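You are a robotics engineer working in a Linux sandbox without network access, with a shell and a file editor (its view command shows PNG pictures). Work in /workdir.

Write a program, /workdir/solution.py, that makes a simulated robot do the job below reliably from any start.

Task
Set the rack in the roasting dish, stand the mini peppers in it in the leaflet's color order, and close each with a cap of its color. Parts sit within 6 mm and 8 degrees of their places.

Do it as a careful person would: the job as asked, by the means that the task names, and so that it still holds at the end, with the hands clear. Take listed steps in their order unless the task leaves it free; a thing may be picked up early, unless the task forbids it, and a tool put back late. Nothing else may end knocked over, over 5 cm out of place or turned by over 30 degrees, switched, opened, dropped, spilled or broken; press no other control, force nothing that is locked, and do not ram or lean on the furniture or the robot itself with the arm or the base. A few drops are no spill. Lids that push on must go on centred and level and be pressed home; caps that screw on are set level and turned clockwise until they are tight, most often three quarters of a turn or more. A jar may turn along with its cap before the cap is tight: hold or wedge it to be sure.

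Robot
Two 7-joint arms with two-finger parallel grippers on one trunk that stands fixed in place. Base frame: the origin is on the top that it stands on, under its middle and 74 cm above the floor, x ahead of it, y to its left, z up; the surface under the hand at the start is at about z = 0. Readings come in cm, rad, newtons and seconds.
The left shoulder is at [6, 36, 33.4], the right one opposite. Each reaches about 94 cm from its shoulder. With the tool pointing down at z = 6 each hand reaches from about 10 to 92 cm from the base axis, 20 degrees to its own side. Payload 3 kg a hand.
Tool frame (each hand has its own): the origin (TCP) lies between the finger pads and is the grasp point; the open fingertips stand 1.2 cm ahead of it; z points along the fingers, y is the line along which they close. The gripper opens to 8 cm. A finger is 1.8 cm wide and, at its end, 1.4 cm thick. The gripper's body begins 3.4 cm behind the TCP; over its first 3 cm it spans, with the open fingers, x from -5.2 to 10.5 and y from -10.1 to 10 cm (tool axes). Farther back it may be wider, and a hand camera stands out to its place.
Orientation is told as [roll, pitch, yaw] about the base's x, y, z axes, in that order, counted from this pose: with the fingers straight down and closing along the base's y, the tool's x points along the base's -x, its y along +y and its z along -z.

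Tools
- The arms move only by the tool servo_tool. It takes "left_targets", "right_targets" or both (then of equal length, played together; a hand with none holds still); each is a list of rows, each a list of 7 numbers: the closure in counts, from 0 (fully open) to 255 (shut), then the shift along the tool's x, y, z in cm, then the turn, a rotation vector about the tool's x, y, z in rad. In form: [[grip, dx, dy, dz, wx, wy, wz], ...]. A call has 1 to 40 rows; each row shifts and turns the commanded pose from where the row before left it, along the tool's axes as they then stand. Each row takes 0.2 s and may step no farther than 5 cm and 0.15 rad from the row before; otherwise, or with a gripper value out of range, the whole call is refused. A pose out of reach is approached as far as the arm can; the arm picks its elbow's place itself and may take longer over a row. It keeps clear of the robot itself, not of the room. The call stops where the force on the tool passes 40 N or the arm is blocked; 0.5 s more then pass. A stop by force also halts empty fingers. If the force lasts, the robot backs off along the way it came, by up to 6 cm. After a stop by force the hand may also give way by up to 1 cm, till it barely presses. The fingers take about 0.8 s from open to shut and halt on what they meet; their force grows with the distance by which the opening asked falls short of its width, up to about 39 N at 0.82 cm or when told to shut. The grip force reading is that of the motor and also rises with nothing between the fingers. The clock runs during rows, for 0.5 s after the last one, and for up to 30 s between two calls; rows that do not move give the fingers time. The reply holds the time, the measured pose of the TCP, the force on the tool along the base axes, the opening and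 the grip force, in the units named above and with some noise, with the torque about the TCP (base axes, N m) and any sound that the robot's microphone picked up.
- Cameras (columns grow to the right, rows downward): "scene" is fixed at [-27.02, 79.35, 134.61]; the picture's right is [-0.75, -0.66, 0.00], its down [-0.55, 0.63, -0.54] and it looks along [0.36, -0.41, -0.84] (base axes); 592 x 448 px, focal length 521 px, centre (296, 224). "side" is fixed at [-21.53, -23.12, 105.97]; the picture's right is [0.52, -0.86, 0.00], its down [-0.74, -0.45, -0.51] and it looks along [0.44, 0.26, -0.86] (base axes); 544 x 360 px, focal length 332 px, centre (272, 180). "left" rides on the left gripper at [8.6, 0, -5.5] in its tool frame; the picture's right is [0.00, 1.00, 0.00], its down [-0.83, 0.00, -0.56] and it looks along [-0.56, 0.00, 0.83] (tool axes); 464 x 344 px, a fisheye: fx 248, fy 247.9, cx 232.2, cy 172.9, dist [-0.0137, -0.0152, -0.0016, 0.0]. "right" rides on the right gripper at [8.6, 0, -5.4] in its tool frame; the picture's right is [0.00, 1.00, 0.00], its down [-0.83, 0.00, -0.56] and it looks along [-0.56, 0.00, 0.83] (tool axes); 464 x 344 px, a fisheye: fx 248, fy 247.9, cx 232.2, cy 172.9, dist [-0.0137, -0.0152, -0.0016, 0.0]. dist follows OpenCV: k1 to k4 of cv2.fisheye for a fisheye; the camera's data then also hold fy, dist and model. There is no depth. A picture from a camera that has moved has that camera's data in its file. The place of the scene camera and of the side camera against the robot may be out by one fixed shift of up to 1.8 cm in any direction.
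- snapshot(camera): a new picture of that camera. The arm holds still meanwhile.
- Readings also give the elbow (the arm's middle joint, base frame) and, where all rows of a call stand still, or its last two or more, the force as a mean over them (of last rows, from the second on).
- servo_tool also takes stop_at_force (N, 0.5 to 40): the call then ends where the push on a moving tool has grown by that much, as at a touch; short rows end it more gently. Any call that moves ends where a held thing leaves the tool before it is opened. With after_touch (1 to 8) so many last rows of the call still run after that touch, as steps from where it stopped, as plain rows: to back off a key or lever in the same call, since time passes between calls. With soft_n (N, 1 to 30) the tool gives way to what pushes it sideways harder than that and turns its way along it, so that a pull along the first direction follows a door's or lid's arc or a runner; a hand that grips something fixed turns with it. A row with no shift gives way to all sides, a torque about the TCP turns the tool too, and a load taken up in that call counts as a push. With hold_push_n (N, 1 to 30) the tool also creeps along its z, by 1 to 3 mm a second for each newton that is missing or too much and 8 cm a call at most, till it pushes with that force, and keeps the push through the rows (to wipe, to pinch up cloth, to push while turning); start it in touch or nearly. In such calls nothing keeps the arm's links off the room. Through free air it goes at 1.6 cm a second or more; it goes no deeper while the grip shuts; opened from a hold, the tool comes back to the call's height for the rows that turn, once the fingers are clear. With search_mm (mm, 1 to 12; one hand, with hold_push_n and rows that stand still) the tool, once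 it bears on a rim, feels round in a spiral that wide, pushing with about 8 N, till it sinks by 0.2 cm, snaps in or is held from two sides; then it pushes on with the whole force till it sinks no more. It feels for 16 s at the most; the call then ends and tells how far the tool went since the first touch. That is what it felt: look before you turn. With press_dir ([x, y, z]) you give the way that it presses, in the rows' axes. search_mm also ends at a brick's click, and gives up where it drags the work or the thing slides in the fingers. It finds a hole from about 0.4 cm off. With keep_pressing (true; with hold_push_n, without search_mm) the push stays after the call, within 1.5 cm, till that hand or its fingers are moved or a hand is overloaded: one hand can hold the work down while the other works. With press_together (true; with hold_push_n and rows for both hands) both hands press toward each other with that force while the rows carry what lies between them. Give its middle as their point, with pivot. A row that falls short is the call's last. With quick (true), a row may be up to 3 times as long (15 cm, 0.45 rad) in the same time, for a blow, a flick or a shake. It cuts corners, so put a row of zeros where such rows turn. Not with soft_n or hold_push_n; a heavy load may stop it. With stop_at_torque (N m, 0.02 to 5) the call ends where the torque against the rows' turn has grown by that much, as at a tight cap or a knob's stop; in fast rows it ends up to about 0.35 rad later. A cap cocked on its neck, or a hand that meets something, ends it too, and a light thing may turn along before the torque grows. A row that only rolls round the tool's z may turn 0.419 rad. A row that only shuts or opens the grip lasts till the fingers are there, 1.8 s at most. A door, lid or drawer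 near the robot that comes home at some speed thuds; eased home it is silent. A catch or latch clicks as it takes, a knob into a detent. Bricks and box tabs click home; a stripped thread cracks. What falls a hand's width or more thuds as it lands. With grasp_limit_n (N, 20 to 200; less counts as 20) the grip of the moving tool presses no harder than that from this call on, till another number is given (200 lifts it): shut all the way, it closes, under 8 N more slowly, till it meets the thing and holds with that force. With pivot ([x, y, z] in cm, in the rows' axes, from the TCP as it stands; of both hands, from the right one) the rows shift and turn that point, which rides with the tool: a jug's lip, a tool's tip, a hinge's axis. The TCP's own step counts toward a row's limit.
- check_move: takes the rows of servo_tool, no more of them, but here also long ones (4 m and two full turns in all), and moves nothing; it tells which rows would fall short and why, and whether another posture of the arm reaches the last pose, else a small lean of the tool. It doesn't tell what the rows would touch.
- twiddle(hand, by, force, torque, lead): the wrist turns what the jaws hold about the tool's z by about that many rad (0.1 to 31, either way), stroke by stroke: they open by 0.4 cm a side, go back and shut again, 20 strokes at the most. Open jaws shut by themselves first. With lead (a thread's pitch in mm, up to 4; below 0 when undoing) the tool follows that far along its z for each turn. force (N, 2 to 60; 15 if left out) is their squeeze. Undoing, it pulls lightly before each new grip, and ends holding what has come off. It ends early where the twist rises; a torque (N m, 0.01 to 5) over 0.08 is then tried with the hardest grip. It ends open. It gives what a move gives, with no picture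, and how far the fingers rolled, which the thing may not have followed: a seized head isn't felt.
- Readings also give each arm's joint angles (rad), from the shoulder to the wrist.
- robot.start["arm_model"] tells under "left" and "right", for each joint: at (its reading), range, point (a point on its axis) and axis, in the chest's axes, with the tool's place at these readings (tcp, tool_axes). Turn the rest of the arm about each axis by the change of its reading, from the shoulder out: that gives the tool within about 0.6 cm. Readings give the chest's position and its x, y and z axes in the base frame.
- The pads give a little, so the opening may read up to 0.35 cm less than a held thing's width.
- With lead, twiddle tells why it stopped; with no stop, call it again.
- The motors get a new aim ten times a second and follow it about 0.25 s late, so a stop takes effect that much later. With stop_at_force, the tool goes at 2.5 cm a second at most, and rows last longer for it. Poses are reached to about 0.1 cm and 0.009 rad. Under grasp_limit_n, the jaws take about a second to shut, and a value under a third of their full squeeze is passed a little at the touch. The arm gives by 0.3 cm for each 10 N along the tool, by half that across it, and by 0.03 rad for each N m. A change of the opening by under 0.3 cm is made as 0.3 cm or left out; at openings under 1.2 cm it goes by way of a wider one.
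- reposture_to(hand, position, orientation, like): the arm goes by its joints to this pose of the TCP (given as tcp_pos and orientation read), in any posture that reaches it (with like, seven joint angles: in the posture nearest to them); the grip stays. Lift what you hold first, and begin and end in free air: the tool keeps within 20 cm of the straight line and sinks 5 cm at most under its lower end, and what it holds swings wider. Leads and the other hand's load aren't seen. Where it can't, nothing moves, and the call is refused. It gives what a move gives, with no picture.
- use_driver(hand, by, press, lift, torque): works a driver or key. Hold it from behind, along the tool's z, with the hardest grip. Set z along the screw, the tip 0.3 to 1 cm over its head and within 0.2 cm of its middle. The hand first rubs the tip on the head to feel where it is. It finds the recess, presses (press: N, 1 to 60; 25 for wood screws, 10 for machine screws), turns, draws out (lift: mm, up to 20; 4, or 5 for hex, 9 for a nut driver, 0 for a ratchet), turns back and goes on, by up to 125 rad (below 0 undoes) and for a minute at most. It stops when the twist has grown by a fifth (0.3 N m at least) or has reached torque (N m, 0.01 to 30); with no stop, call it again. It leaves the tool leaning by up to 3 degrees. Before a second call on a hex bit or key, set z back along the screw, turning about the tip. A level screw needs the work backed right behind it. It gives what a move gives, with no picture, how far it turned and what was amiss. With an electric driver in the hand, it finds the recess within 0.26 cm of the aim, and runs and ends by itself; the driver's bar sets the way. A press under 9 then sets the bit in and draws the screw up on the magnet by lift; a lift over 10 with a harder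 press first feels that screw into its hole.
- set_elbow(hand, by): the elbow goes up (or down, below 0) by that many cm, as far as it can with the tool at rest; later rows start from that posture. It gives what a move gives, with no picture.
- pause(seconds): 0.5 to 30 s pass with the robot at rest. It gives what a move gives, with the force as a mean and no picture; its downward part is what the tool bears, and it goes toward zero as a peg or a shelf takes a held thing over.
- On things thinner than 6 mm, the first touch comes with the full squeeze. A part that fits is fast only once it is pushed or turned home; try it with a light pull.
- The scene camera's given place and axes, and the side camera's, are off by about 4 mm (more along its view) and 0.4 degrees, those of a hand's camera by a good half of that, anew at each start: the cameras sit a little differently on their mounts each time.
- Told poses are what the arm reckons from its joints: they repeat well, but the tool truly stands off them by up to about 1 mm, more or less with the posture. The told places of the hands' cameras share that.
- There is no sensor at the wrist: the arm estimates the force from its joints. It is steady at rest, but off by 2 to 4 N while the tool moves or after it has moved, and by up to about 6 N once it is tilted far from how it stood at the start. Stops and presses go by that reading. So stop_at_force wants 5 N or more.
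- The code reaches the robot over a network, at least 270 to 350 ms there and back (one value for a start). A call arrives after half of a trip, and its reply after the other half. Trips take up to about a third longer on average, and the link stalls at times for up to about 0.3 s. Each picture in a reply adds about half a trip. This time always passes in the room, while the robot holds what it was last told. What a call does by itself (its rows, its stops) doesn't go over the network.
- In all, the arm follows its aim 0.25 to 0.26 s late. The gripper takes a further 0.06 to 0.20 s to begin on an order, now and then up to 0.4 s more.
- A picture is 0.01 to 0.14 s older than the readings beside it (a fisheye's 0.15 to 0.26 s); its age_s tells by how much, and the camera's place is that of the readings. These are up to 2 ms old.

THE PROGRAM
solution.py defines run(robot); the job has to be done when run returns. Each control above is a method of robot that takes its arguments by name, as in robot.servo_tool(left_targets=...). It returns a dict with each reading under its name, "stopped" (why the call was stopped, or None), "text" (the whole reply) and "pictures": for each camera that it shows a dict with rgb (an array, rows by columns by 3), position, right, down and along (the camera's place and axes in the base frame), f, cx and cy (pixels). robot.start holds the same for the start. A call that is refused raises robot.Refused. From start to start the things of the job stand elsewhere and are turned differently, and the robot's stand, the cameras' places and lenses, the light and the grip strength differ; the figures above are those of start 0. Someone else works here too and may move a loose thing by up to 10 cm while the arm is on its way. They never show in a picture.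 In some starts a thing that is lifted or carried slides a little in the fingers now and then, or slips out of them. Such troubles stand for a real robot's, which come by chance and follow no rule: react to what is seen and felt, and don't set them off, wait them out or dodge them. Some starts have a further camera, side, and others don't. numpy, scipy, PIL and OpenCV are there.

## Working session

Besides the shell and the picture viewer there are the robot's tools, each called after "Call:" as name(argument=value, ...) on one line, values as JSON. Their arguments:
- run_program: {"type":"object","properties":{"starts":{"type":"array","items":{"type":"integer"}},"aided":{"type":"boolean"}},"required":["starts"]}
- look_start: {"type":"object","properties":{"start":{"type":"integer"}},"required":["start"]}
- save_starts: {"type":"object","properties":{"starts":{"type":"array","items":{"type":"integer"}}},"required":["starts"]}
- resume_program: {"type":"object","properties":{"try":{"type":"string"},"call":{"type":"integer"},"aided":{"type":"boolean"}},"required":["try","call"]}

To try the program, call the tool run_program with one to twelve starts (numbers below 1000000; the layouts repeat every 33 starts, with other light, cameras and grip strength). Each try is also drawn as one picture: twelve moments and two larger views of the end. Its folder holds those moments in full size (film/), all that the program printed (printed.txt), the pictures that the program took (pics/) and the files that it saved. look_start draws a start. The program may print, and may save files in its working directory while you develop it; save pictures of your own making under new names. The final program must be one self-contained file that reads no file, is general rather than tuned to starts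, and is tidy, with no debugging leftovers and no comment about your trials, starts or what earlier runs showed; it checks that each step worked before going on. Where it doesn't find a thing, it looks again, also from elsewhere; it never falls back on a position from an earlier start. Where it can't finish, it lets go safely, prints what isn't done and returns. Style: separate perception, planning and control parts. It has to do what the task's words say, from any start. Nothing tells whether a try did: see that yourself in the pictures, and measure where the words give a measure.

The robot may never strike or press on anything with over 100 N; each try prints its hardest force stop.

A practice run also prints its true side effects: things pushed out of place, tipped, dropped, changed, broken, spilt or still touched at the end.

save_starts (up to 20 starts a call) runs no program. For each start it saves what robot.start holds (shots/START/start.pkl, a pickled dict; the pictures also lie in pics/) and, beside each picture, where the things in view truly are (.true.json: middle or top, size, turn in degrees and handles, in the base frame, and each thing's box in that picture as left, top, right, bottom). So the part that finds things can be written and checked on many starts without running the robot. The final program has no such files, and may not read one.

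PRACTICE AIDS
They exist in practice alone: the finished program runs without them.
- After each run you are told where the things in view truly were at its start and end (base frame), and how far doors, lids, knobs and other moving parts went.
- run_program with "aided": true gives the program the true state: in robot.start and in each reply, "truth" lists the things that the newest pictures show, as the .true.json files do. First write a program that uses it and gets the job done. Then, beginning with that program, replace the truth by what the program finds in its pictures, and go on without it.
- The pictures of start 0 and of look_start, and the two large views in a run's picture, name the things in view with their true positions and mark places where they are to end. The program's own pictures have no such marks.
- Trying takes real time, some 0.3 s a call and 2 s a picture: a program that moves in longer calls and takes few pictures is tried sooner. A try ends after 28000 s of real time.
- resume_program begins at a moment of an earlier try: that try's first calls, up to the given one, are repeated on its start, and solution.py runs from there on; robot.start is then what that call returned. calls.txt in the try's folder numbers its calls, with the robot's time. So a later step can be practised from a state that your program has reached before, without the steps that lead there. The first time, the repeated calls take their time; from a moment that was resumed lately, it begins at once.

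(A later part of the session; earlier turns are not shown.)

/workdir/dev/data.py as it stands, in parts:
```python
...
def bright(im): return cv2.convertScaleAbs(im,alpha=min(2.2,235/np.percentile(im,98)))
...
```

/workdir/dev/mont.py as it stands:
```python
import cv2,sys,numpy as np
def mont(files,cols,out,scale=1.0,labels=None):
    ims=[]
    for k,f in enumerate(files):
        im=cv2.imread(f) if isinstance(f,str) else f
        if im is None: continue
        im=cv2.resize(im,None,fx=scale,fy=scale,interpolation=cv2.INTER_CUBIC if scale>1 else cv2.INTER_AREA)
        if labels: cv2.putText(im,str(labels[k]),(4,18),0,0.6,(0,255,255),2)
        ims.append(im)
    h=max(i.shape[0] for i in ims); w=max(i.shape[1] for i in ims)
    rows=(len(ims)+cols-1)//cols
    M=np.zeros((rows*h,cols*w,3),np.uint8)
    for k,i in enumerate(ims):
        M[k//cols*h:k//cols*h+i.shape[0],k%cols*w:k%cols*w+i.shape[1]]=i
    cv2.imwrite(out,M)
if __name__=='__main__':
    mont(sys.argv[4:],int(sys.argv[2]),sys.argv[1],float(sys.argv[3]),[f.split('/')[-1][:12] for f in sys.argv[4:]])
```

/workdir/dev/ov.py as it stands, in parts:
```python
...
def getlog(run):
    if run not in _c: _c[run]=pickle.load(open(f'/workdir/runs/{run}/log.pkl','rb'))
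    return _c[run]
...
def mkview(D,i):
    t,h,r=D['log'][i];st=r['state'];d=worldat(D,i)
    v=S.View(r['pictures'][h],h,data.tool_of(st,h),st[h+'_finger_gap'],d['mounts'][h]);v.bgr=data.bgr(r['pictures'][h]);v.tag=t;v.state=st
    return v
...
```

```bash
cd /workdir && cat src/60_transfer.py src/70_control.py
```

```text
# ----------------------------------------------------------------------------------------------
# Planning: grips, and where to take a part next
# ----------------------------------------------------------------------------------------------

HOVER = 9.0
LEVELS = (0.0, 1.0, 2.5, 4.5, 6.5, HOVER)
SPINS = pose(rotation=turn(UP, np.radians(np.arange(0, 360, 15))))
RELEASE_PLAY, EASY_COST = 1.2, 7.0


@dataclass
class Grips:
    """Ways to hold a part across one width: tool poses in the part's frame, and their costs."""
    tools: np.ndarray
    width: float
    costs: np.ndarray


def side_grips(heights, width, contact, lean=0.0):
    """Grips across the part's axis at every pitch. The pads touch it contact ahead of the TCP;
    lean moves that spot toward the lower corner of pitched pads."""
    pitch, height = grid(np.radians(np.arange(-180, 180, 10)), heights).T
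    turned = turn((0, 1, 0), pitch) @ TOOL_DOWN
    spot = np.stack(np.broadcast_arrays(-lean * np.sin(pitch) * (np.cos(pitch) > 0), 0.0, contact), -1)
    tools = pose(np.outer(height, UP) - (turned @ spot[..., None])[..., 0], turned)
    return Grips(tools, width, 0.5 * np.abs(height - heights[0]))


def knob_grips():
    grips = side_grips((4.0,), 2 * KNOB_RADIUS, 0.4)
    return Grips((SPINS[:, None] @ grips.tools).reshape(-1, 4, 4), grips.width, np.tile(grips.costs, len(SPINS)))


END_GRIP = Grips(pose((-0.2, 0, PEPPER_HEIGHT / 2), [[[0, 0, 1], [1, 0, 0], [0, 1, 0]], [[0, 0, 1], [-1, 0, 0], [0, -1, 0]]]),
                 PEPPER_HEIGHT, np.full(2, 1.0))
GRIPS = {RACK: [knob_grips()], PEPPER: [side_grips((4.3, 3.4), 4.9, 0.4), END_GRIP],
         CAP: [side_grips((1.05,), 4.6, 0.7, lean=0.9)]}


@dataclass
class Stop:
    """One end of a transfer: the tool's pose, the posture above it and the fingers' opening."""
    hand: str
    tool: np.ndarray
    hover: np.ndarray
    gap: float
    part_pose: np.ndarray
    cost: float


def spun(shape, T):
    """The poses that are as good as this one for a part of that shape."""
    if shape is RACK:
        return T @ SPINS[::len(SPINS) // 2]
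    return (T if tilt_of(T) < 0.01 else axis_pose(T[:3, 3], T[:3, 2])) @ SPINS


def approaches(space, tools, gap, shunned):
    """For each tool pose: the cost of coming down onto it, and the posture to start from."""
    costs, hovers = np.full(len(tools), np.inf), np.zeros((len(tools), 7))
    spheres = hand_balls(gap)
    keep = np.flatnonzero((tools[:, 2, 2] < -0.3) & (np.abs(tools[:, 2, 1]) < 0.35))
    room = np.full(len(keep), np.inf)
    for level in LEVELS:
        here = space.hand_room(raised(tools[keep], level), spheres)
        room = np.minimum(room, here + (0.5 if level == 0 else 0))
        keep, room = keep[here > 0.1], room[here > 0.1]
    index, q, strain = space.stances(tools[keep], rolls=24)
    total = (strain + 0.5 * travel(q, space.q) + 4.0 * np.maximum(1.0 - room[index], 0) ** 2
             + 3.0 * (1 + tools[keep[index], 2, 2]) + 4.0 * np.abs(tools[keep[index], 2, 1]))
    order = np.lexsort((total, index))
    best = order[np.arange(len(order)) - np.searchsorted(index[order], index[order]) < 3]
    index, q, total = keep[index[best]], q[best], total[best]
    if len(index) == 0:
        return costs, hovers
    above = raised(tools[index], HOVER)
    way_up = space.arm.follow(q, above)
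    room = space.arm_room(way_up[:, 1::2]).min(1)
    reached = np.linalg.norm(space.arm.forward(way_up[:, -1])[0][:, :3, 3] - above[:, :3, 3], axis=1) < 0.2
    total += 2.0 * np.maximum(travel(way_up[:, -1], q) - 0.6, 0) + 0.25 * np.maximum(2.0 - room, 0) ** 2
    for posture in shunned:
        total += 2.5 * (travel(way_up[:, -1], posture) < 0.3)
    good = np.flatnonzero(reached & (room > 0) & (space.arm.slack(way_up).min(1) > 0.1))
    for k in good[np.argsort(-total[good])]:
        costs[index[k]], hovers[index[k]] = total[k], way_up[k, -1]
    return costs, hovers


class Planner:
    """Plans transfers in a given world. The arm that isn't used is taken to be at rest."""

    def __init__(self, arms, postures, rests, shunned):
        self.arms, self.postures, self.rests, self.shunned = arms, postures, rests, shunned
        self.known_picks = {}

    def space(self, world, hand):
        return Space(self.arms, hand, {**self.rests, hand: self.postures[hand]}, world_solids(world))

    def stops(self, world, hand, poses, grips, gap):
        """For each grip: the best stop with the part at one of the poses, or None."""
        tools = poses[:, None] @ grips
        costs, hovers = approaches(self.space(world, hand), tools.reshape(-1, 4, 4), gap, self.shunned[hand])
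        costs, hovers = costs.reshape(tools.shape[:2]), hovers.reshape(*tools.shape[:2], 7)
        return [Stop(hand, tools[i, j], hovers[i, j], gap, poses[i], costs[i, j]) if costs[i, j] < np.inf else None
                for j, i in enumerate(costs.argmin(0))]

    def picks(self, world, hand, part, grips):
        key = (hand, part, id(grips))
        if key not in self.known_picks:
            poses = part.pose[None] if part.shape is RACK else spun(part.shape, part.pose)
            wide, narrow = (self.stops(world, hand, poses, grips.tools, min(grips.width + play, FULL_GAP))
                            for play in (2.4, 1.4))
            narrow = [stop and replace(stop, cost=stop.cost + 1.0) for stop in narrow]
            self.known_picks[key] = [cheapest(pair) for pair in zip(wide, narrow)]
        return self.known_picks[key]

    def places(self, world, hand, part, grips, width, goals):
        """For each grip: the best stop that leaves the part at one of the goals."""
        world = world.without(part)
        others = [solid for other in world.parts for solid in part_solids(other)]
        lowered = np.stack([placed(raised(goals, level), part_balls(part.shape)) for level in LEVELS])
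        free = clearance(others, lowered).min(0) > -0.3
        if not free.any():
            return [None] * len(grips)
        return self.stops(world, hand, goals[free], grips, width + RELEASE_PLAY)

    def transfer(self, world, part, goals, hands=HANDS):
        """The cheapest way to carry the part to one of the goals in one go: (pick, place, width)."""
        best, least = None, np.inf
        for hand in hands:
            reach = np.linalg.norm(np.vstack([part.centre, goals[0, :3, 3]]) - self.arms[hand].shoulder, axis=1)
            for grips in GRIPS[part.shape] if reach.max() < 94 else ():
                picks = self.picks(world, hand, part, grips)
                usable = [j for j, pick in enumerate(picks) if pick]
                places = self.places(world, hand, part, grips.tools[usable], grips.width, goals) if usable else ()
                for j, place in zip(usable, places):
                    cost = picks[j].cost + grips.costs[j] + place.cost if place else np.inf
                    if cost < least:
                        best, least = Transfer(part, picks[j], place, grips.width, cost), cost
        return best

    def way(self, world, part, goals, stages, limit):
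        """The first transfer on a way to the goals with so many stops between, and its goals."""
        if stages == 0:
            transfer = self.transfer(world, part, goals)
            return (transfer, goals) if transfer and transfer.cost < limit else None
        for between in set_down_poses(world, part, self.arms, goals[0, :3, 3], upright=stages == 1):
            transfer = self.transfer(world, part, between)
            if transfer and transfer.cost < limit:
                moved = replace(part, pose=come_to_rest(part, transfer.place.part_pose))
                later = replace(world, parts=world.without(part).parts + [moved])
                if self.way(later, moved, goals, stages - 1, limit):
                    return transfer, between
        return None


@dataclass
class Transfer:
    part: Part
    pick: Stop
    place: Stop
    width: float
    cost: float


def cheapest(stops):
    return min(filter(None, stops), key=lambda stop: stop.cost, default=None)


def come_to_rest(part, T):
    """Where a part that is let go at a pose ends: a slightly tilted one rights itself."""
    if tilt_of(T) > 1.2:
        return T
    return pose((*T[:2, 3], body_points(replace(part, pose=T))[:, 2].min()))


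def free_spots(world, part, arms, toward, count=5):
    """Level, roomy spots (x, y, height) on or beside the boards, handy for a part bound for a point."""
    spots = grid(np.arange(16, 62, 2), np.arange(-56, 84, 2), [0])
    near, level = np.zeros(len(spots), bool), np.ones(len(spots), bool)
    for half, board in world.boards:
        inside = within(board, np.array(half) - 3.0, spots)
        near |= within(board, np.array(half) + (4.0, 14.0), spots)
        level &= inside | ~within(board, np.array(half) + 4.5, spots)
        spots[inside, 2] = BOARD_TOP
    spots = spots[near & level]
    obstacles = world_solids(replace(world.without(part), boards=[]))[1:]
    room = clearance(obstacles, balls(spots + 2.5 * UP, 2.6)[:, None], limit=10.0)
    radius = np.array([np.linalg.norm(spots[:, :2] - arm.shoulder[:2], axis=1) for arm in arms.values()])
    cost = (0.03 * (np.linalg.norm(spots - part.centre, axis=1) + np.linalg.norm(spots - toward, axis=1))
            - 0.4 * room + 0.15 * np.maximum(34 - radius.min(0), 0))
    spots, chosen = spots[room > 2.5][np.argsort(cost[room > 2.5])], []
    while len(spots) and len(chosen) < count:
        chosen.append(spots[0])
        spots = spots[np.linalg.norm(spots - spots[0], axis=1) > 9.0]
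    return chosen


def resting_at(part, spot, tilt, headings):
    """Poses of a part that just touches a spot with its axis so far tilted toward the headings."""
    T = pose(rotation=turn((0, 1, 0), tilt))
    lowest, centre = body_points(replace(part, pose=T))[:, 2].min(), replace(part, pose=T).centre
    T[:3, 3] = -centre[0], 0, -lowest
    return pose(spot) @ headings @ T


def set_down_poses(world, part, arms, toward, upright):
    """Sets of poses, best first, at which a part could be put down to take it anew."""
    spots = free_spots(world, part, arms, toward)
    if upright:
        for tilt in (0.0, 0.25) if part.shape is PEPPER else (0.0, 0.45, 0.9):
            for spot in spots:
                yield np.concatenate([resting_at(part, spot, way * tilt, SPINS) for way in {1, -1 if tilt else 1}])
    elif part.shape is PEPPER:
        for spot in spots[:3]:
            for heading in SPINS[::4]:
                yield spun(PEPPER, resting_at(part, spot, PEPPER.rests[1], heading))


# ----------------------------------------------------------------------------------------------
# Control
# ----------------------------------------------------------------------------------------------

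FULL_GAP, SHUT = 8.0, 255


class Control:
    """Moves the arms and the fingers, and checks that they went where they were sent."""

    def __init__(self, robot):
        self.robot = robot
        self.arms = {hand: Arm(robot.start, hand) for hand in HANDS}
        self.state = robot.start
        self.closure = dict.fromkeys(HANDS, 0)

    def tool(self, hand):
        rotation = Rotation.from_euler("xyz", self.state[f"{hand}_orientation"]).as_matrix() @ TOOL_DOWN
        return pose(self.state[f"{hand}_tcp_pos"], rotation)

    def postures(self):
        return {hand: np.array(self.state[f"{hand}_joint angles"], float) for hand in HANDS}

    def gap(self, hand):
        return self.state[f"{hand}_finger_gap"]

    def picture(self, hand):
        return self.robot.snapshot(camera=hand)["pictures"][hand]

    def servo(self, hand, rows, **options):
        self.state = self.robot.servo_tool(**{f"{hand}_targets": [[float(v) for v in row] for row in rows]}, **options)
        return self.state["stopped"]

    def rows_to(self, hand, goal, step):
        now = self.tool(hand)
        shift = goal[:3, 3] - now[:3, 3]
        spin = Rotation.from_matrix(now[:3, :3].T @ goal[:3, :3]).as_rotvec()
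        count = int(np.clip(np.ceil(max(np.linalg.norm(shift) / step, np.linalg.norm(spin) / 0.1)), 1, 38))
        frames = now[:3, :3] @ Rotation.from_rotvec(np.outer(np.arange(count) / count, spin)).as_matrix()
        return [[self.closure[hand], *(shift / count) @ frame, *spin / count] for frame in frames]

    def slide(self, hand, goal):
        """Move the tool in a straight line through free air."""
        self.servo(hand, self.rows_to(hand, goal, 1.5))

    def lower(self, hand, goal, touch):
        """Move the tool down to the goal, stopping at a touch. Gives how far above it it ended."""
        self.servo(hand, self.rows_to(hand, goal, 0.4), stop_at_force=touch)
        return self.tool(hand)[2, 3] - goal[2, 3]

    def repose(self, hand, q):
        """Go to the posture by the joints. Returns False if the robot refuses that."""
        goal = self.arms[hand].forward(q)[0]
        orientation = Rotation.from_matrix(goal[:3, :3] @ TOOL_DOWN).as_euler("xyz")
        try:
            self.state = self.robot.reposture_to(hand=hand, position=goal[:3, 3].tolist(),
                                                 orientation=orientation.tolist(), like=q.tolist())
        except self.robot.Refused:
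            return False
        return True

    def open(self, hand, gap=FULL_GAP):
        closure = round(SHUT * (1 - gap / FULL_GAP))
        if closure != self.closure[hand]:
            self.closure[hand] = closure
            self.servo(hand, [[closure, 0, 0, 0, 0, 0, 0]])

    def close(self, hand, force):
        self.closure[hand] = SHUT
        self.servo(hand, [[SHUT, 0, 0, 0, 0, 0, 0]], grasp_limit_n=force)
        return self.gap(hand)
```

```bash
cd /workdir && cat src/80_job.py
```

```text
# ----------------------------------------------------------------------------------------------
# The job
# ----------------------------------------------------------------------------------------------

OVERVIEWS = ((36, -28), (38, 18), (38, 62))
SEARCH_SPOTS = ((22, -8), (24, -40), (52, -38), (50, -10), (20, 20), (24, 60), (54, 56), (46, 76), (40, 36))
TOUCH, MAX_FAILURES = 8.0, 40
SQUEEZE = {RACK: 40, PEPPER: 20, CAP: 20}


@dataclass
class Load:
    """A part in a hand, with its pose in the tool's frame."""
    hand: str
    part: Part
    in_tool: np.ndarray
    width: float


class Job:
    """Looks, plans and moves in turn, always going on from what the pictures last showed."""

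    def __init__(self, robot):
        self.control, self.world = Control(robot), World()
        self.arms = self.control.arms
        self.mounts = {hand: np.eye(4) for hand in HANDS}
        self.shunned = {hand: [] for hand in HANDS}
        self.rests, self.recent, self.load = {}, [], None
        self.rng = np.random.default_rng(0)

    # Moving about ------------------------------------------------------------------------------

    def holds(self, hand):
        return self.load is not None and self.load.hand == hand

    def carried(self):
        return replace(self.load.part, pose=self.control.tool(self.load.hand) @ self.load.in_tool)

    def space(self, hand):
        solids = world_solids(self.world)
        if self.load and not self.holds(hand):
            solids += part_solids(self.carried())
        return Space(self.arms, hand, self.control.postures(), solids)

    def spheres(self, hand):
        spheres = hand_balls(self.control.gap(hand))
        if self.holds(hand):
            return np.vstack([spheres, placed(self.load.in_tool, part_balls(self.load.part.shape))])
        return spheres

    def planner(self):
        return Planner(self.arms, self.control.postures(), self.rests, self.shunned)

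    def go(self, hand, goal):
        """Take the arm to a posture along a free path."""
        barred = []
        level = 0.35 if self.holds(hand) and self.load.part.shape is RACK else None
        for _ in range(5):
            space = self.space(hand)
            if travel(space.q, goal) < 0.05:
                return
            path = space.route(goal, self.spheres(hand), self.rng, barred, level)
            if path is None:
                break
            for q in path:
                before = self.control.postures()[hand]
                if not self.control.repose(hand, q):
                    barred.append((before, q))
                    break
                self.check_load()
                if travel(self.control.postures()[hand], q) > 0.3:
                    break
            else:
                return
        self.shunned[hand].append(goal)
        raise StepFailed(f"the {hand} arm found no free way")

    def make_room_for(self, hand):
        other = HANDS[1 - HANDS.index(hand)]
        if other in self.rests and not self.holds(other):
            self.go(other, self.rests[other])

    def check_load(self):
        if self.load and self.control.gap(self.load.hand) < 0.5 * self.load.width:
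            load, self.load = self.load, None
            self.control.open(load.hand)
            raise StepFailed(f"the {load.part} slipped out of the fingers")

    # Looking -----------------------------------------------------------------------------------

    def picture(self, hand):
        control = self.control
        return View(control.picture(hand), hand, control.tool(hand), control.gap(hand), self.mounts[hand])

    def look(self, hand):
        """Take a picture from where the hand is, and update the world by it."""
        view = self.picture(hand)
        if self.holds(hand):
            seen = find_in_hand(self.world, view, self.carried())
            self.load.part.score = seen.score
            if seen.score > 0.5:
                self.load.in_tool = np.linalg.inv(view.tool) @ seen.pose
        if self.load:
            mark_carried(view, self.carried())
        update_furnishings(self.world, view)
        update_parts(self.world, view, self.recent)
        self.recent = self.recent[-3:] + [view]
        return view

    def aim(self, hands, target, distance, **options):
        """Bring the camera of the first of the hands that can to bear on a point; gives that hand."""
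        for hand in hands:
            if self.holds(hand):
                continue
            self.make_room_for(hand)
            for q in self.space(hand).lookouts(np.array(target, float), distance, self.spheres(hand), **options):
                with suppress(StepFailed):
                    self.go(hand, q)
                    return hand
        return None

    def nearest_hands(self, point):
        return sorted(HANDS, key=lambda hand: abs(np.linalg.norm(self.arms[hand].shoulder[:2] - point[:2]) - 30))

    def look_at(self, target, distance, hands=None, **options):
        hand = self.aim(hands or self.nearest_hands(np.array(target)), target, distance, **options)
        return hand and self.look(hand)

    # Getting to know the table -----------------------------------------------------------------

    def survey(self):
        views = self.find_furnishings()
        self.rests = {hand: self.space(hand).rest(self.world.corner) for hand in HANDS}
        for hand in HANDS:
            views += self.calibrate(hand)
        self.read_leaflet()
        for view in views:
            view.frame = view.told @ self.mounts[view.hand]
            update_parts(self.world, view, self.recent)
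            self.recent = self.recent[-3:] + [view]
        for _, board in self.world.boards:
            for heading in (-0.7, 0.7):
                self.look_at(board[:3, 3], 32, slant=0.35, heading=heading)

    def find_furnishings(self):
        world, views = self.world, []
        for count, spot in enumerate(OVERVIEWS + SEARCH_SPOTS, 1):
            hand = self.aim(["left" if spot[1] > 0 else "right"], (*spot, 0), 42, slant=0.2, heading=0.0)
            views += [self.picture(hand)] if hand else []
            if count >= len(OVERVIEWS):
                find_furnishings(world, views)
                found = all(T is not None for T in (world.rack, world.dish, world.leaflet))
                if found and (len(world.boards) == len(BOARD_HALVES) or count > 6):
                    return views
        raise StepFailed("the dish, the rack or the leaflet is not to be seen")

    def calibrate(self, hand):
        """Find how the hand's camera sits, from pictures of the dish with the hand turned."""
        for _ in range(3):
            views = [self.picture(hand) for heading in (0.0, -1.0, 1.0)
                     if self.aim([hand], self.world.dish[:3, 3], 30, slant=0.1, heading=heading)]
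            self.world.dish = track(DISH_EDGES, views[-1], self.world.dish)
            mount, (dish,) = calibrate(views, [(DISH_EDGES, self.world.dish)])
            if len(views) > 1 and min(support(DISH_EDGES, [view], dish) for view in views) > GOOD_SUPPORT:
                self.mounts[hand], self.world.dish = mount, dish
                return views
        return []

    def read_leaflet(self):
        for across, distance in ((-12, 24), (-12, 18), (0, 32), (10, 24)):
            hand = self.aim(HANDS[::-1], apply(self.world.leaflet, [on_sheet(across, 7.0)])[0], distance,
                            slant=0.6, heading=yaw_of(self.world.leaflet))
            self.world.order = hand and read_order(self.picture(hand), self.world.leaflet)
            if self.world.order:
                return
        raise StepFailed("the leaflet's colour order can't be read")

    def search(self, shape):
        """Look round the table until there is a part for every open hole."""
        heading = self.rng.uniform(-0.8, 0.8)
        for spot in (self.world.dish[:2, 3], *OVERVIEWS, *SEARCH_SPOTS):
            self.look_at((*spot, 0), 34, slant=0.15, heading=heading)
            if len(self.world.loose(shape)) >= len(self.world.open_holes(shape)):
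                return

    def make_sure_of(self, part):
        """Look at a part from close by, from the side on which it hasn't been seen."""
        self.look_at(part.centre, 22, slant=0.45, away_from=part.views[-1].eye if part.views else None)

    # Carrying ----------------------------------------------------------------------------------

    def is_above(self, stop):
        return (travel(self.control.postures()[stop.hand], stop.hover) < 0.35
                and np.linalg.norm((self.control.tool(stop.hand) - raised(stop.tool, HOVER))[:3, 3]) < 2.5)

    def take(self, transfer, plan_again):
        """Go over the part, look, and pick it up. plan_again() allows for what the look showed."""
        for _ in range(4):
            hand = transfer.pick.hand
            self.make_room_for(hand)
            self.go(hand, transfer.pick.hover)
            self.control.open(hand, transfer.pick.gap)
            view = self.look(hand)
            transfer = plan_again(hand, view)
            if self.is_above(transfer.pick):
                break
        else:
            raise StepFailed(f"no steady way to take the {transfer.part} was found")
        pick, part, control = transfer.pick, transfer.part, self.control
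        control.open(hand, pick.gap)
        control.slide(hand, raised(pick.tool, HOVER - 3))
        if control.lower(hand, pick.tool, TOUCH) > 0.35:
            self.give_up(pick, f"a finger touched something on its way to the {part}")
        gap = control.close(hand, SQUEEZE[part.shape])
        if not -0.7 < gap - transfer.width < 0.5:
            self.give_up(pick, f"the fingers closed to {gap:.1f} cm on the {part}")
        in_tool = np.linalg.inv(control.tool(hand)) @ part.pose
        in_tool[1, 3] -= (in_tool[:3, 3] + part.shape.middle * in_tool[:3, 2])[1]
        self.load, self.recent = Load(hand, part, in_tool, gap), []
        self.world = self.world.without(part)
        control.slide(hand, raised(control.tool(hand), HOVER))
        self.check_load()

    def give_up(self, stop, reason):
        self.control.open(stop.hand, stop.gap)
        self.control.slide(stop.hand, raised(self.control.tool(stop.hand), HOVER))
        self.shunned[stop.hand].append(stop.hover)
        self.recent = []
        self.look(stop.hand)
        raise StepFailed(reason)

    def plan_place(self, goals):
        load = self.load
        grip = np.linalg.inv(load.in_tool)
        if load.part.shape is not RACK:
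            grip = pose(rotation=turn(UP, np.pi / 2 - np.arctan2(grip[1, 1], grip[0, 1]))) @ grip
        return self.planner().places(self.world, load.hand, load.part, grip[None], load.width, goals)[0]

    def put(self, goals):
        """Carry the load over one of goals(), look, set it down and let go."""
        hand, control, looked = self.load.hand, self.control, False
        for _ in range(7):
            place = self.plan_place(goals())
            if place is None:
                break
            if not (looked and self.is_above(place)):
                self.make_room_for(hand)
                self.go(hand, place.hover)
                self.look(hand)
                if self.load.part.shape is RACK:
                    self.look_at(self.world.dish[:3, 3], 34, slant=0.8)
                looked = True
                continue
            shape = self.load.part.shape
            end = raised(place.tool, 0.3 if shape is CAP and place.part_pose[2, 3] > DISH_RIM else -0.05)
            control.slide(hand, raised(end, HOVER - 2))
            short = control.lower(hand, end, TOUCH)
            self.check_load()
            if short < 0.4:
                return self.release(place.gap)
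            control.slide(hand, raised(place.tool, HOVER))
            self.check_load()
            self.shunned[hand].append(place.hover)
            looked = False
        raise StepFailed(f"the {self.load.part} could not be set down there")

    def release(self, gap):
        hand, part = self.load.hand, self.carried()
        self.control.open(hand, gap)
        self.load, self.recent = None, []
        if part.shape is RACK:
            self.world.rack = flat_pose(*part.pose[:2, 3], yaw_of(part.pose), DISH_FLOOR * (part.pose[2, 3] > 0.15))
        else:
            self.world.parts.append(replace(part, views=[], score=0.8))
        self.control.slide(hand, raised(self.control.tool(hand), HOVER))
        self.look(hand)

    def put_aside(self):
        """Set the load down on a free spot."""
        part = self.carried()
        for upright in (True, False):
            for goals in set_down_poses(self.world, part, self.arms, part.centre, upright):
                if self.plan_place(goals):
                    return self.put(lambda: goals)
        raise StepFailed(f"there is no free spot for the {part}")

    # The steps ---------------------------------------------------------------------------------

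    def set_rack(self):
        def goals():
            return spun(RACK, raised(self.world.dish, DISH_FLOOR))

        def plan(*_):
            transfer = self.planner().transfer(self.world, Part(RACK, "steel", self.world.rack), goals())
            if transfer is None:
                raise StepFailed("the rack can't be reached")
            return transfer

        self.take(plan(), plan)
        self.look(self.load.hand)
        self.put(goals)

    def choose(self, shape):
        """The next transfer for a part of that shape: (transfer, its goals, its hole or None)."""
        world, planner = self.world, self.planner()
        holes = sorted(world.open_holes(shape), key=lambda hole: min(
            np.linalg.norm(world.seat(PEPPER, hole)[:2, 3] - arm.shoulder[:2]) for arm in self.arms.values()))
        pairs = [(part, hole) for hole in holes for part in world.loose(shape) if part.colour == world.order[hole]]
        for stages, limit in ((0, EASY_COST), (1, EASY_COST), (0, 2 * EASY_COST), (1, 2 * EASY_COST), (2, 2 * EASY_COST),
                              (0, np.inf), (1, np.inf), (2, np.inf)):
            for part, hole in pairs:
                way = planner.way(world, part, spun(shape, world.seat(shape, hole)), stages, limit)
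                if way:
                    return (*way, None if stages else hole)
        raise StepFailed(f"no {shape.name} can be brought to its place")

    def set_part(self, shape):
        if len(self.world.loose(shape)) < len(self.world.open_holes(shape)):
            self.search(shape)
        transfer, between, hole = self.choose(shape)
        part = transfer.part

        def goals():
            if hole is None:
                return between
            if shape is CAP and not self.world.seated(PEPPER, hole):
                raise StepFailed("the pepper for this cap is not in its place")
            return spun(shape, self.world.seat(shape, hole))

        def plan_again(hand, view):
            if part in self.world.parts and len(part.views) < 2:
                self.make_sure_of(part)
            if part not in self.world.parts or view not in part.views:
                raise StepFailed(f"the {part} is not where it was")
            again = self.planner().transfer(self.world, part, goals(), [hand])
            if again is None:
                raise StepFailed(f"the {part} can't be taken as it lies")
            return again

        self.take(transfer, plan_again)
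        self.put(goals)

    def inspect(self):
        for heading in (-0.6, 0.6):
            self.look_at(self.world.dish[:3, 3] + 4 * UP, 27, slant=0.3, heading=heading)

    def undone(self):
        world = self.world
        if world.order is None or not world.rack_seated():
            return ["the rack is not in the dish"]
        return [f"a {world.order[hole]} {shape.name} is not in its place"
                for shape in (PEPPER, CAP) for hole in world.open_holes(shape)]

    def step(self):
        if self.load:
            self.put_aside()
        elif not self.world.rack_seated():
            self.set_rack()
        else:
            self.set_part(PEPPER if self.world.open_holes(PEPPER) else CAP)
        if not self.undone():
            self.inspect()

    def work(self):
        self.survey()
        failures = 0
        while self.undone() and failures < MAX_FAILURES:
            try:
                self.step()
            except StepFailed as reason:
                print(f"Trying again: {reason}.")
                failures += 1

    def stand_back(self):
        for hand in self.rests:
            with suppress(StepFailed):
                self.go(hand, self.rests[hand])


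def run(robot):
    job = Job(robot)
    try:
        job.work()
    except StepFailed as reason:
        print(f"Giving up: {reason}.")
    job.stand_back()
    print("Not done: " + "; ".join(job.undone()) + "." if job.undone() else "The job is done.")
```

```bash
cd /workdir && cat dev/build.py dev/logwrap.py dev/ed.py dev/ov.py; cat dev/labels.py; cat dev/evalone.py; ls dev runs; cat runs/009_start0/printed.txt | head -50
```

```text
import sys,glob
s=''.join(open(f).read() for f in sorted(glob.glob('/workdir/src/*.py'))).rstrip('\n')+'\n'
open('/workdir/dev/sol.py','w').write(s)
if len(sys.argv)>1:
    for f in sys.argv[1:]:
        if f!='final': s+='\n\n'+open(f'/workdir/dev/{f}.py').read()
    open('/workdir/solution.py','w').write(s)
import pickle as _pk, time as _tm, traceback as _tb, builtins as _bi
_run = run
_OUT = []
def _t(*a):
    _OUT.append('#%d t%.0f c%.0f ' % (LOG.n, LOG.state['t'], _tm.process_time() - _T0) + ' '.join(str(x) for x in a))
def print(*a):
    _t('PRINT', *a); _bi.print('#%d' % LOG.n, *a)
def _r(x, n=1): return np.round(np.asarray(x, float), n).tolist()
def _p(p): return '%s c%s tilt%.0f s%.2f v%d' % (p, _r(p.centre, 2), np.degrees(tilt_of(p.pose)), p.score, len(p.views))
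def _stop(s): return '%s tcp%s z%s cost%.1f' % (s.hand, _r(s.tool[:3, 3]), _r(s.tool[:3, 2], 2), s.cost)
class _Logged:
    def __init__(s, r):
        s._r = r; s.start = r.start; s.Refused = r.Refused; s.log = []; s.state = r.start; s.n = 0; s.worlds = {}
    def __getattr__(s, name):
        def call(**kw):
            s.n += 1
            try: rep = getattr(s._r, name)(**kw)
            except s.Refused as e:
                _t('REFUSED', name, kw.get('hand'), _r(kw.get('position', 0)), _r(kw.get('like', 0), 2), e); raise
            if 'left_tcp_pos' in rep: s.state = rep
            h = kw.get('hand') or kw.get('camera') or ('left' if 'left_targets' in kw else 'right')
            if name != 'snapshot':
                _t('  ', name[:5], h, _r(rep[h + '_tcp_pos'], 2), 'gap', rep[h + '_finger_gap'], 'F', _r(rep[h + '_ft_force']),
                   {k: v for k, v in kw.items() if k not in ('left_targets', 'right_targets', 'hand', 'position', 'orientation', 'like')} or '',
                   'STOP ' + rep['stopped'][:150] if rep.get('stopped') else '')
            extra = [l for l in rep['text'].split('\n') if not l.startswith(('left', 'right', 'chest', 't:', 'head', 'taken', 'stopped', 'stops so far'))]
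            if extra: _t('TEXT', extra)
            if name == 'snapshot':
                rep['state'] = {k: v for k, v in s.state.items() if k not in ('pictures', 'truth', 'text', 'arm_model')}
                s.log.append(('#%d' % s.n, kw['camera'], rep))
            return rep
        return call
def _wrap(cls, name, before=None, after=None):
    f = getattr(cls, name)
    def g(self, *a, **k):
        if before: _t(name, before(self, *a, **k))
        out = f(self, *a, **k)
        if after:
            m = after(self, out, *a, **k)
            if m is not None: _t(name, '->', m)
        return out
    setattr(cls, name, g)
def _dump(job):
    w = job.world
    return dict(corner=w.corner, leaflet=w.leaflet, order=w.order, dish=w.dish, rack=w.rack, boards=list(w.boards), mounts=dict(job.mounts),
                parts=[(p.shape.name, p.colour, p.pose, p.score, len(p.views)) for p in w.parts],
                load=job.load and (job.load.part.shape.name, job.load.part.colour, job.carried().pose, job.load.part.score))
def _after_look(job, view, *a, **k):
    LOG.worlds[len(LOG.log) - 1] = _dump(job); w = job.world
    m = 'pic%d %dP %dC dish%s' % (len(LOG.log) - 1, sum(p.shape is PEPPER for p in w.parts), sum(p.shape is CAP for p in w.parts), _r([*w.dish[:2, 3], np.degrees(yaw_of(w.dish))], 2))
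    if w.rack is not None: m += ' rack%s' % _r([*w.rack[:3, 3], np.degrees(yaw_of(w.rack))], 2)
    if job.load: m += ' LOAD ' + _p(job.carried()) + ' intool%s' % _r(job.load.in_tool[:3, 3], 2)
    return m
_wrap(Job, 'look', after=_after_look)
_wrap(Job, 'survey', after=lambda j, o: '\n   '.join([str(j.world.order)] + [_p(p) for p in j.world.parts]))
_wrap(Job, 'take', before=lambda j, t, *a: _p(t.part) + ' | ' + _stop(t.pick) + ' | ' + _stop(t.place))
_wrap(Job, 'release', before=lambda j, *a: _p(j.carried()))
_wrap(Job, 'plan_place', after=lambda j, o, *a: _stop(o) if o else 'None')
_wrap(Job, 'search', before=lambda j, *a: '')
_wrap(Job, 'choose', before=lambda j, *a: '', after=lambda j, o, *a: 'hole %s' % (o[-1],))
_wrap(Job, 'stand_back', before=lambda j: '\n   '.join([''] + [_p(p) for p in j.world.parts]))
def run(robot):
    global LOG, _T0
    LOG = _Logged(robot); _T0 = _tm.process_time()
    try: _run(LOG)
    except Exception: print(_tb.format_exc()[-1200:])
    finally:
        _pk.dump(dict(start=robot.start, log=LOG.log, worlds=LOG.worlds), open('log.pkl', 'wb')); open('trace.txt', 'w').write('\n'.join(_OUT) + '\n')
        _bi.print('cpu %.0f' % (_tm.process_time() - _T0), 'pics', len(LOG.log), 't', LOG.state['t'])
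def sub(f,a,b,n=1):
    f='/workdir/'+f;s=open(f).read(); assert s.count(a)>=1,(f,a); open(f,'w').write(s.replace(a,b) if n==0 else s.replace(a,b,n))
def between(f,a,b,new):
    """replace from the start of a up to (not including) b"""
    f='/workdir/'+f;s=open(f).read();i=s.index(a);j=s.index(b,i) if b else len(s);open(f,'w').write(s[:i]+new+s[j:])
"""ov.py RUN cols scale idx... : pictures with the believed world drawn in"""
import sys,pickle,numpy as np,cv2
sys.path.insert(0,'/workdir/dev')
import data; from data import S,dots,bright; from mont import mont
SH={'pepper':S.PEPPER,'cap':S.CAP,'rack':S.RACK}
_c={}
def getlog(run):
    if run not in _c: _c[run]=pickle.load(open(f'/workdir/runs/{run}/log.pkl','rb'))
    return _c[run]
def mkworld(d):
    W=S.World(corner=d['corner'],leaflet=d['leaflet'],order=d['order'],dish=d['dish'],rack=d['rack'],boards=list(d['boards']))
    W.parts=[S.Part(SH[s],c,T,[],sc) for s,c,T,sc,n in d['parts']]
    return W
def worldat(D,i):
    ks=[k for k in D['worlds'] if k<=i]; return D['worlds'][max(ks) if ks else min(D['worlds'])]
def mkview(D,i):
    t,h,r=D['log'][i];st=r['state'];d=worldat(D,i)
    v=S.View(r['pictures'][h],h,data.tool_of(st,h),st[h+'_finger_gap'],d['mounts'][h]);v.bgr=data.bgr(r['pictures'][h]);v.tag=t;v.state=st
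    return v
COL={'red':(255,0,255),'orange':(0,200,255),'yellow':(255,255,255),'green':(255,255,0)}
def draw(W,v,load=None,sc=2):
    im=cv2.resize(bright(v.bgr),None,fx=sc,fy=sc,interpolation=cv2.INTER_CUBIC)
    if W.dish is not None: dots(im,v.project(S.DISH_EDGES.at(W.dish)[0]),(255,0,0),sc)
    if W.rack is not None: dots(im,v.project(S.RACK_EDGES.at(W.rack)[0]),(0,255,0),sc)
    for p in W.parts+([load] if load else []):
        if p.shape is S.RACK: dots(im,v.project(S.RACK_EDGES.at(p.pose)[0]),(0,255,0),sc);continue
        if S.dot(S.unit(p.centre-v.eye),v.frame[:3,2])<0.3: continue
        for pts,l in S.pieces(W,p,v.eye): dots(im,v.project(S.contour(v,pts,24)[0]),COL[p.colour],sc,0.8)
        u=v.project(p.centre)*sc;cv2.putText(im,'%s%.2f'%(p.shape.name[0],p.score),(int(u[0])-18,int(u[1])),0,0.42,(255,255,255),1,cv2.LINE_AA)
    return im
def show(run,idx,cols,scale,out='/workdir/view/a.png'):
    D=getlog(run);ims=[]
    for i in idx:
        d=worldat(D,i);W=mkworld(d);l=d['load']
        ims.append(draw(W,mkview(D,i),l and S.Part(SH[l[0]],l[1],l[2],[],l[3])))
    mont(ims,cols,out,scale/2,[f'{i} {D["log"][i][0]} {D["log"][i][1]}' for i in idx])
if __name__=='__main__': show(sys.argv[1],[int(a) for a in sys.argv[4:]],int(sys.argv[2]),float(sys.argv[3]))
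"""labelled pictures: list of (name, rgb, label image) ; 0-3 colours, 4 stuffing, 5 background, 255 unknown"""
import sys;sys.path.insert(0,'/workdir/dev')
from ov import *
def label(W,v,parts):
    L=np.full(v.blind.shape,5,np.uint8)
    if W.leaflet is not None:
        for a in np.arange(-22,22,4):
            for u in np.arange(0,30,4):
                pts=S.apply(W.leaflet,S.on_sheet(np.array([a,a+4,a+4,a]),np.array([u,u,u+4,u+4])))
                if S.dot(S.unit(pts-v.eye),v.frame[:3,2]).min()>0.2: v.fill(L,pts,255)
    r,c=np.indices(L.shape);g=v.meet(np.stack([c,r],-1),1.0);L[(g[...,1]>74)|(np.linalg.norm(g-v.eye,axis=-1)>70)]=255
    for p in sorted(parts,key=lambda p:-np.linalg.norm(p.centre-v.eye)):
        if S.dot(S.unit(p.centre-v.eye),v.frame[:3,2])<0.3: continue
        far=np.linalg.norm(p.centre-v.eye)>45 or S.behind_leaflet(W,v.eye,p.centre)
        for pts,l in S.pieces(W,p,v.eye):
            v.fill(L,pts,255 if far or l==S.UNSURE or (p.shape is S.CAP and l==S.DULL) else 4 if l in(S.DULL,S.HOLLOW) else S.COLOURS.index(p.colour))
    k=np.ones((5,5),np.uint8);k3=np.ones((3,3),np.uint8)
    out=np.where(cv2.morphologyEx(L,cv2.MORPH_GRADIENT,k3)>0,255,L).astype(np.uint8)
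    out[(L==5)&(cv2.erode(L,np.ones((7,7)))<5)]=255
    out[(L==4)&(cv2.morphologyEx(L,cv2.MORPH_GRADIENT,k)>0)]=255
    out[cv2.dilate(v.blind,k)>0]=255
    return out
def run9():
    D=getlog('009_start0');d=worldat(D,13);parts=mkworld(d).parts
    def up(c,x,y,z=1.0): return S.Part(S.PEPPER,c,S.flat_pose(x,y,0,z))
    parts=[p for p in parts if not(p.colour=='orange' and p.shape is S.PEPPER)]
    P={'o1':up('orange',22.2,-12.0),'o2':up('orange',33.3,-18.55),'y2':up('yellow',34.6,-10.2)};parts+=list(P.values())
    def near(x,y): return min(parts,key=lambda p:np.linalg.norm(p.centre[:2]-(x,y)))
    moves=[(60,67,P['o1'],(26.9,30.9)),(88,95,near(37.3,-34.5),(26.8,23.0)),(104,110,near(20.5,-38.8),(26.8,15.0)),(118,124,near(24.7,-18.7),(35.45,30.9)),
      (178,184,P['o1'],(27.0,30.95)),(192,198,P['y2'],(35.4,22.9)),(214,222,P['o1'],(26.9,31.0)),(230,237,near(33.3,-26.6),(26.6,7.1)),(313,321,near(15.1,-26.5),(35.4,14.85)),(347,353,P['y2'],(35.45,22.9)),(377,383,P['o2'],(35.4,6.9))]
    for i,(t,h,r) in enumerate(D['log']):
        n=int(t[1:])
        if n>555: break
        d=worldat(D,i);W=mkworld(d);cur=[]
        for p in parts:
            q=p
            for a,b,m,xy in moves:
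                if m is p and n>=b: q=up(p.colour,*xy,0.4)
                elif m is p and n>=a: q=S.Part(S.PEPPER,p.colour,d['load'][2]) if d['load'] else None
            if q: cur.append(q)
        if d['load'] and d['load'][0]=='rack': continue
        W.parts=cur;yield '009:%d'%i,W,mkview(D,i)
def older():
    M=pickle.load(open('/workdir/dev/mounts.pkl','rb'));WW=pickle.load(open('/workdir/dev/worlds.pkl','rb'));PP=pickle.load(open('/workdir/dev/parts.pkl','rb'))
    for r in data.RUNS:
        W=S.World(**WW[r]);W.parts=[S.Part(SH[s],c,T) for s,c,T in PP[r] if T[1,3]<78]
        for i,v in enumerate(data.views(r,dict(left=M[r],right=M.get(r+'r',np.eye(4))))): yield '%s:%d'%(r,i),W,v
def allsets():
    yield from run9()
    yield from older()
if __name__=='__main__':
    out=[(n,np.ascontiguousarray(v.bgr[:,:,::-1]),label(W,v,W.parts),v.blind) for n,W,v in allsets()]
    pickle.dump(out,open('/tmp/labels.pkl','wb'));print(len(out))
    pal=np.zeros((256,3),np.uint8);pal[:6]=[(0,0,255),(0,128,255),(0,255,255),(0,255,0),(128,0,128),(90,90,90)]
    ims=[]
    for k in (20,22,90,106,170,200,250,290): ims+=[out[k][1][:,:,::-1].copy(),pal[out[k][2]]]
    mont(ims,4,'/workdir/view/a.png',0.8)
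"""single-picture evaluation: score and fit from truth, identification from scratch"""
import sys,time;sys.path.insert(0,'/workdir/dev')
from labels import *
from multiprocessing import Pool
np.set_printoptions(precision=2,suppress=True,linewidth=200)
def job(k):
    n,W,v=SETS[k];out=[];rng=np.random.default_rng(k);true=list(W.parts)
    for p in true:
        d=np.linalg.norm(p.centre-v.eye)
        if d>42 or d<14 or S.unit(p.centre-v.eye)[2]>-0.6: continue
        oth=[q for q in true if q is not p];B=S.Backdrop(W,v,p,oth)
        if B.visible_share(p)<0.85: continue
        q=S.replace(p,pose=S.nudged(p.pose,np.r_[rng.normal(0,0.25,2),0,0,0,0]))
        f=S.fit_part(q,[B],(0.8,0.5,0.4,0.3));res='-'
        if rng.random()<0.45:
            W2=S.replace(W,parts=oth);res='miss'
            for px,col in S.patches(W2,v,oth):
                if np.linalg.norm(px-v.project(p.centre))<3.5*248/d:
                    g=S.identify(W2,v,px,col,oth,[])
                    if g: res='ok' if (g.shape is p.shape and g.colour==p.colour and np.linalg.norm(g.centre-p.centre)<1.5 and abs(S.tilt_of(g.pose)-S.tilt_of(p.pose))<0.4) else 'as %s t%.0f e%.1f s%.2f'%(g,np.degrees(S.tilt_of(g.pose)),np.linalg.norm(g.centre-p.centre),g.score)
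                    if res=='ok': break
        indish=bool(S.within(W.dish,S.DISH_HALF,p.centre))
        out.append((k,n,str(p),indish,d,f.score,np.linalg.norm(f.centre-p.centre),np.degrees(np.arccos(min(1,f.pose[:3,2]@p.pose[:3,2]))),res,S.tilt_of(p.pose)))
    return out
if __name__=='__main__':
    cv2.setNumThreads(1);t=time.time()
    SETS=[s for i,s in enumerate(((n,S.replace(W,parts=list(W.parts)),v) for n,W,v in allsets())) if i%2==int(sys.argv[1])]
    R=[r for x in Pool(2).map(job,range(len(SETS)),4) for r in x];pickle.dump(R,open('/tmp/one.pkl','wb'))
    for name,sel in [(c+' '+s+(' dish' if dsh else ''),[r for r in R if r[2]==c+' '+s and r[3]==dsh]) for s,dsh in (('pepper',False),('pepper',True),('cap',False)) for c in S.COLOURS]:
        if not sel: continue
        a=np.array([r[5:8] for r in sel]);ids=[r[8] for r in sel if r[8]!='-']
        print('%-19s n%3d score'%(name,len(sel)),np.percentile(a[:,0],[2,10,50]),'err',np.percentile(a[:,1],[50,90,98]),'tilt',np.percentile(a[:,2],[50,90,98]).round(0),'id %d/%d miss %d'%(ids.count('ok'),len(ids),ids.count('miss')))
    print('; '.join('%s %s t%.0f %s'%(r[1],r[2],np.degrees(r[9]),r[8]) for r in R if r[8].startswith('as'))[:1500]);print(time.time()-t)
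dev:
base.py
build.py
cam.py
colstat.py
data.py
e1.py
e2.py
e3.py
e4.py
e5.py
ed.py
evalone.py
evalparts.py
fitrule.py
fitshape.py
kin.py
labels.py
logwrap.py
maps.py
mlp.py
mont.py
mounts.pkl
ov.py
parts.pkl
scatter.py
showlog.py
sol.py
summ.py
t1.py
t2.py
wire.py
worlds.pkl

runs:
003_start6
004_start6
005_start6
006_start6
007_start17
007_start4
008_start0
008_start1
008_start12
008_start19
008_start23
008_start28
008_start31
008_start9
009_start0
010_start0
011_start0
012_start0
#80 Trying again: a finger touched something on its way to the green pepper.
#129 Trying again: the yellow pepper is not where it was.
#168 Trying again: the left arm found no free way.
#207 Trying again: the orange pepper is not where it was.
#257 Trying again: a finger touched something on its way to the green pepper.
#263 Trying again: a finger touched something on its way to the green pepper.
#271 Trying again: a finger touched something on its way to the green pepper.
#280 Trying again: the left arm found no free way.
#286 Trying again: a finger touched something on its way to the green pepper.
#292 Trying again: a finger touched something on its way to the green pepper.
#300 Trying again: a finger touched something on its way to the green pepper.
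#308 Trying again: a finger touched something on its way to the green pepper.
#328 Trying again: the orange pepper is not where it was.
#370 Trying again: the orange pepper is not where it was.
#417 Trying again: no pepper can be brought to its place.
#450 Trying again: the red pepper can't be taken as it lies.
#457 Trying again: the orange pepper is not where it was.
#491 Trying again: the red pepper can't be taken as it lies.
#524 Trying again: the red pepper is not where it was.
#555 Trying again: no pepper can be brought to its place.
#601 Trying again: the red pepper could not be set down there.
#606 Trying again: the red pepper slipped out of the fingers.
#629 Trying again: the left arm found no free way.
#667 Trying again: the orange pepper is not where it was.
#699 Trying again: no pepper can be brought to its place.
#733 Trying again: the red pepper is not where it was.
#764 Trying again: no pepper can be brought to its place.
#794 Trying again: no pepper can be brought to its place.
#825 Trying again: no pepper can be brought to its place.
#855 Trying again: no pepper can be brought to its place.
#893 Trying again: the red pepper slipped out of the fingers.
#949 Trying again: the orange pepper is not where it was.
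#963 Trying again: the orange pepper is not where it was.
#1011 Trying again: the rack can't be reached.
#1011 Trying again: the rack can't be reached.
#1011 Trying again: the rack can't be reached.
#1011 Trying again: the rack can't be reached.
#1011 Trying again: the rack can't be reached.
#1011 Trying again: the rack can't be reached.
#1011 Trying again: the rack can't be reached.
#1013 Not done: the rack is not in the dish.
cpu 382 pics 343 t 2111.4
```

View /workdir/start0/pics/000_scene.png

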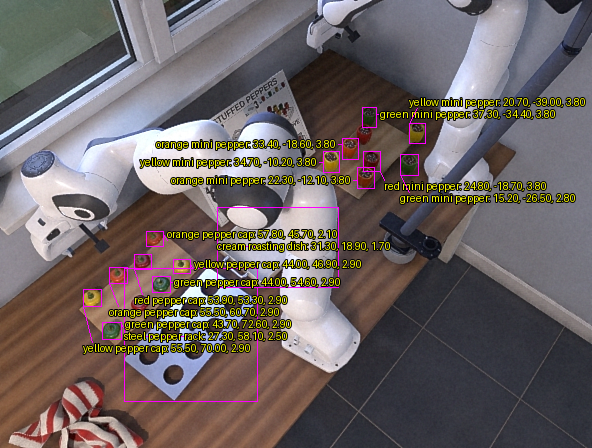

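```bash
cd /workdir && export OMP_NUM_THREADS=1 && python3 - <<'E'
import sys;sys.path.insert(0,'dev')
from ov import *
D=getlog('009_start0')
im=cv2.resize(bright(mkview(D,9).bgr),None,fx=2,fy=2,interpolation=cv2.INTER_CUBIC);cv2.imwrite('view/a.png',im)
E
head -c 1500 shots/0/pics/000_scene.true.json; ls runs/009_start0 | head; cat dev/data.py | head -40; cat dev/summ.py
```

```text
{"time_s": 0.0, "things": [{"name": "cream roasting dish", "centre": [31.3, 18.9, 1.7], "size": [40.4, 19.0, 3.4], "yaw": -91.0, "tilt": 0, "foot_top_z": [0.0, 3.4], "box": [217, 207, 338, 287]}, {"name": "steel pepper rack", "centre": [27.3, 58.1, 2.5], "size": [33.3, 17.8, 5.0], "yaw": -85.0, "tilt": 0, "foot_top_z": [0.0, 5.0], "box": [124, 268, 257, 401]}, {"name": "red mini pepper", "centre": [24.8, -18.7, 3.8], "size": [5.2, 5.1, 5.6], "yaw": -89.0, "tilt": 0, "foot_top_z": [1.0, 6.6], "box": [363, 151, 380, 171]}, {"name": "red pepper cap", "centre": [53.9, 53.3, 2.9], "size": [4.9, 4.9, 3.9], "yaw": 147.0, "tilt": 0, "foot_top_z": [1.0, 4.9], "box": [134, 254, 151, 269]}, {"name": "yellow mini pepper", "centre": [34.7, -10.2, 3.8], "size": [5.2, 5.1, 5.6], "yaw": 155.0, "tilt": 0, "foot_top_z": [1.0, 6.6], "box": [323, 151, 339, 172]}, {"name": "yellow pepper cap", "centre": [44.0, 46.9, 2.9], "size": [4.9, 4.9, 3.9], "yaw": -50.0, "tilt": 0, "foot_top_z": [1.0, 4.9], "box": [173, 259, 190, 273]}, {"name": "green mini pepper", "centre": [37.3, -34.4, 3.8], "size": [5.2, 5.1, 5.6], "yaw": 124.0, "tilt": 0, "foot_top_z": [1.0, 6.6], "box": [362, 107, 376, 127]}, {"name": "green pepper cap", "centre": [43.7, 72.6, 2.9], "size": [4.9, 4.9, 3.9], "yaw": -56.0, "tilt": 0, "foot_top_z": [1.0, 4.9], "box": [102, 322, 121, 339]}, {"name": "orange mini pepper", "centre": [22.3, -12.1, 3.8],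 "size": [5.2, 5.1, 5.6], "yaw": 2.0, "tilt": 0, "foot_top_z": [1.0, 6.6], "box": [357, 1calls.txt
film
film.png
log.pkl
pics
printed.txt
solution.py
trace.txt
import sys,pickle,glob,json,numpy as np,cv2
sys.path.insert(0,'/workdir/dev')
from mont import mont
RUNS=['007_start4','007_start17']+['008_start%d'%i for i in (0,1,9,12,19,23,28,31)]
def load(run):
    D=pickle.load(open(f'/workdir/runs/{run}/log.pkl','rb'))
    return D['start'],[dict(tag=t,hand=c,pic=r['pictures'][c],truth=r.get('truth'),state=r.get('state')) for t,c,r in D['log']]
def truth(run):
    i=int(run.split('start')[1])%33;th={}
    for f in glob.glob(f'/workdir/shots/{i}/pics/*.true.json'):
        for t in json.load(open(f))['things']: th[(t['name'],tuple(t['centre']))]=t
    return list(th.values())
def bgr(p): return np.ascontiguousarray(p['rgb'][:,:,::-1])
import sol as S
def tool_of(st,h):
    return S.pose(st[h+'_tcp_pos'],S.Rotation.from_euler('xyz',st[h+'_orientation']).as_matrix()@S.TOOL_DOWN)
def views(run,mounts=None):
    s,L=load(run);V=[]
    for l in L:
        h=l['hand'];v=S.View(l['pic'],h,tool_of(l['state'],h),l['state'][h+'_finger_gap'],np.eye(4) if mounts is None else mounts[h])
        v.bgr=bgr(l['pic']);v.truth=l['truth'];v.tool=tool_of(l['state'],h);v.tag=l['tag'];V.append(v)
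    return V
def tpose(run,name,z=0):
    t=[t for t in truth(run) if name in t['name']][0];return S.flat_pose(*t['centre'][:2],np.radians(t['yaw']),z)
def bright(im): return cv2.convertScaleAbs(im,alpha=min(2.2,235/np.percentile(im,98)))
def dots(im,uv,col,sc=1,r=1):
    for p in uv.reshape(-1,2):
        if np.isfinite(p).all() and abs(p).max()<3000: cv2.circle(im,tuple((((p+0.5)*sc-0.5)*16).astype(int)),int(r*16),col,-1,cv2.LINE_AA,4)
import pickle,json,glob,collections
for i in range(33):
    s=pickle.load(open(f'shots/{i}/start.pkl','rb'))
    th={}
    for f in glob.glob(f'shots/{i}/pics/*.true.json'):
        for t in json.load(open(f))['things']:
            th[(t['name'],tuple(t['centre']))]=t
    print('==',i,list(s['pictures']),s['left_tcp_pos'],s['right_tcp_pos'],s['chest position'], s['left_orientation'])
    for t in th.values():
        if 'mini' not in t['name'] and 'cap' not in t['name']:
            print('   ',t['name'],t['centre'],t['size'],t['yaw'],t['tilt'])
    for k in ('mini','cap'):
        L=[t for t in th.values() if k in t['name']]
        print('   ',k,len(L),set(tuple(t['size']) for t in L),' '.join(f"{t['name'][0]}({t['centre'][0]:.0f},{t['centre'][1]:.0f},{t['foot_top_z'][0]}{',T%d'%t['tilt'] if t['tilt'] else ''})" for t in L))
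```

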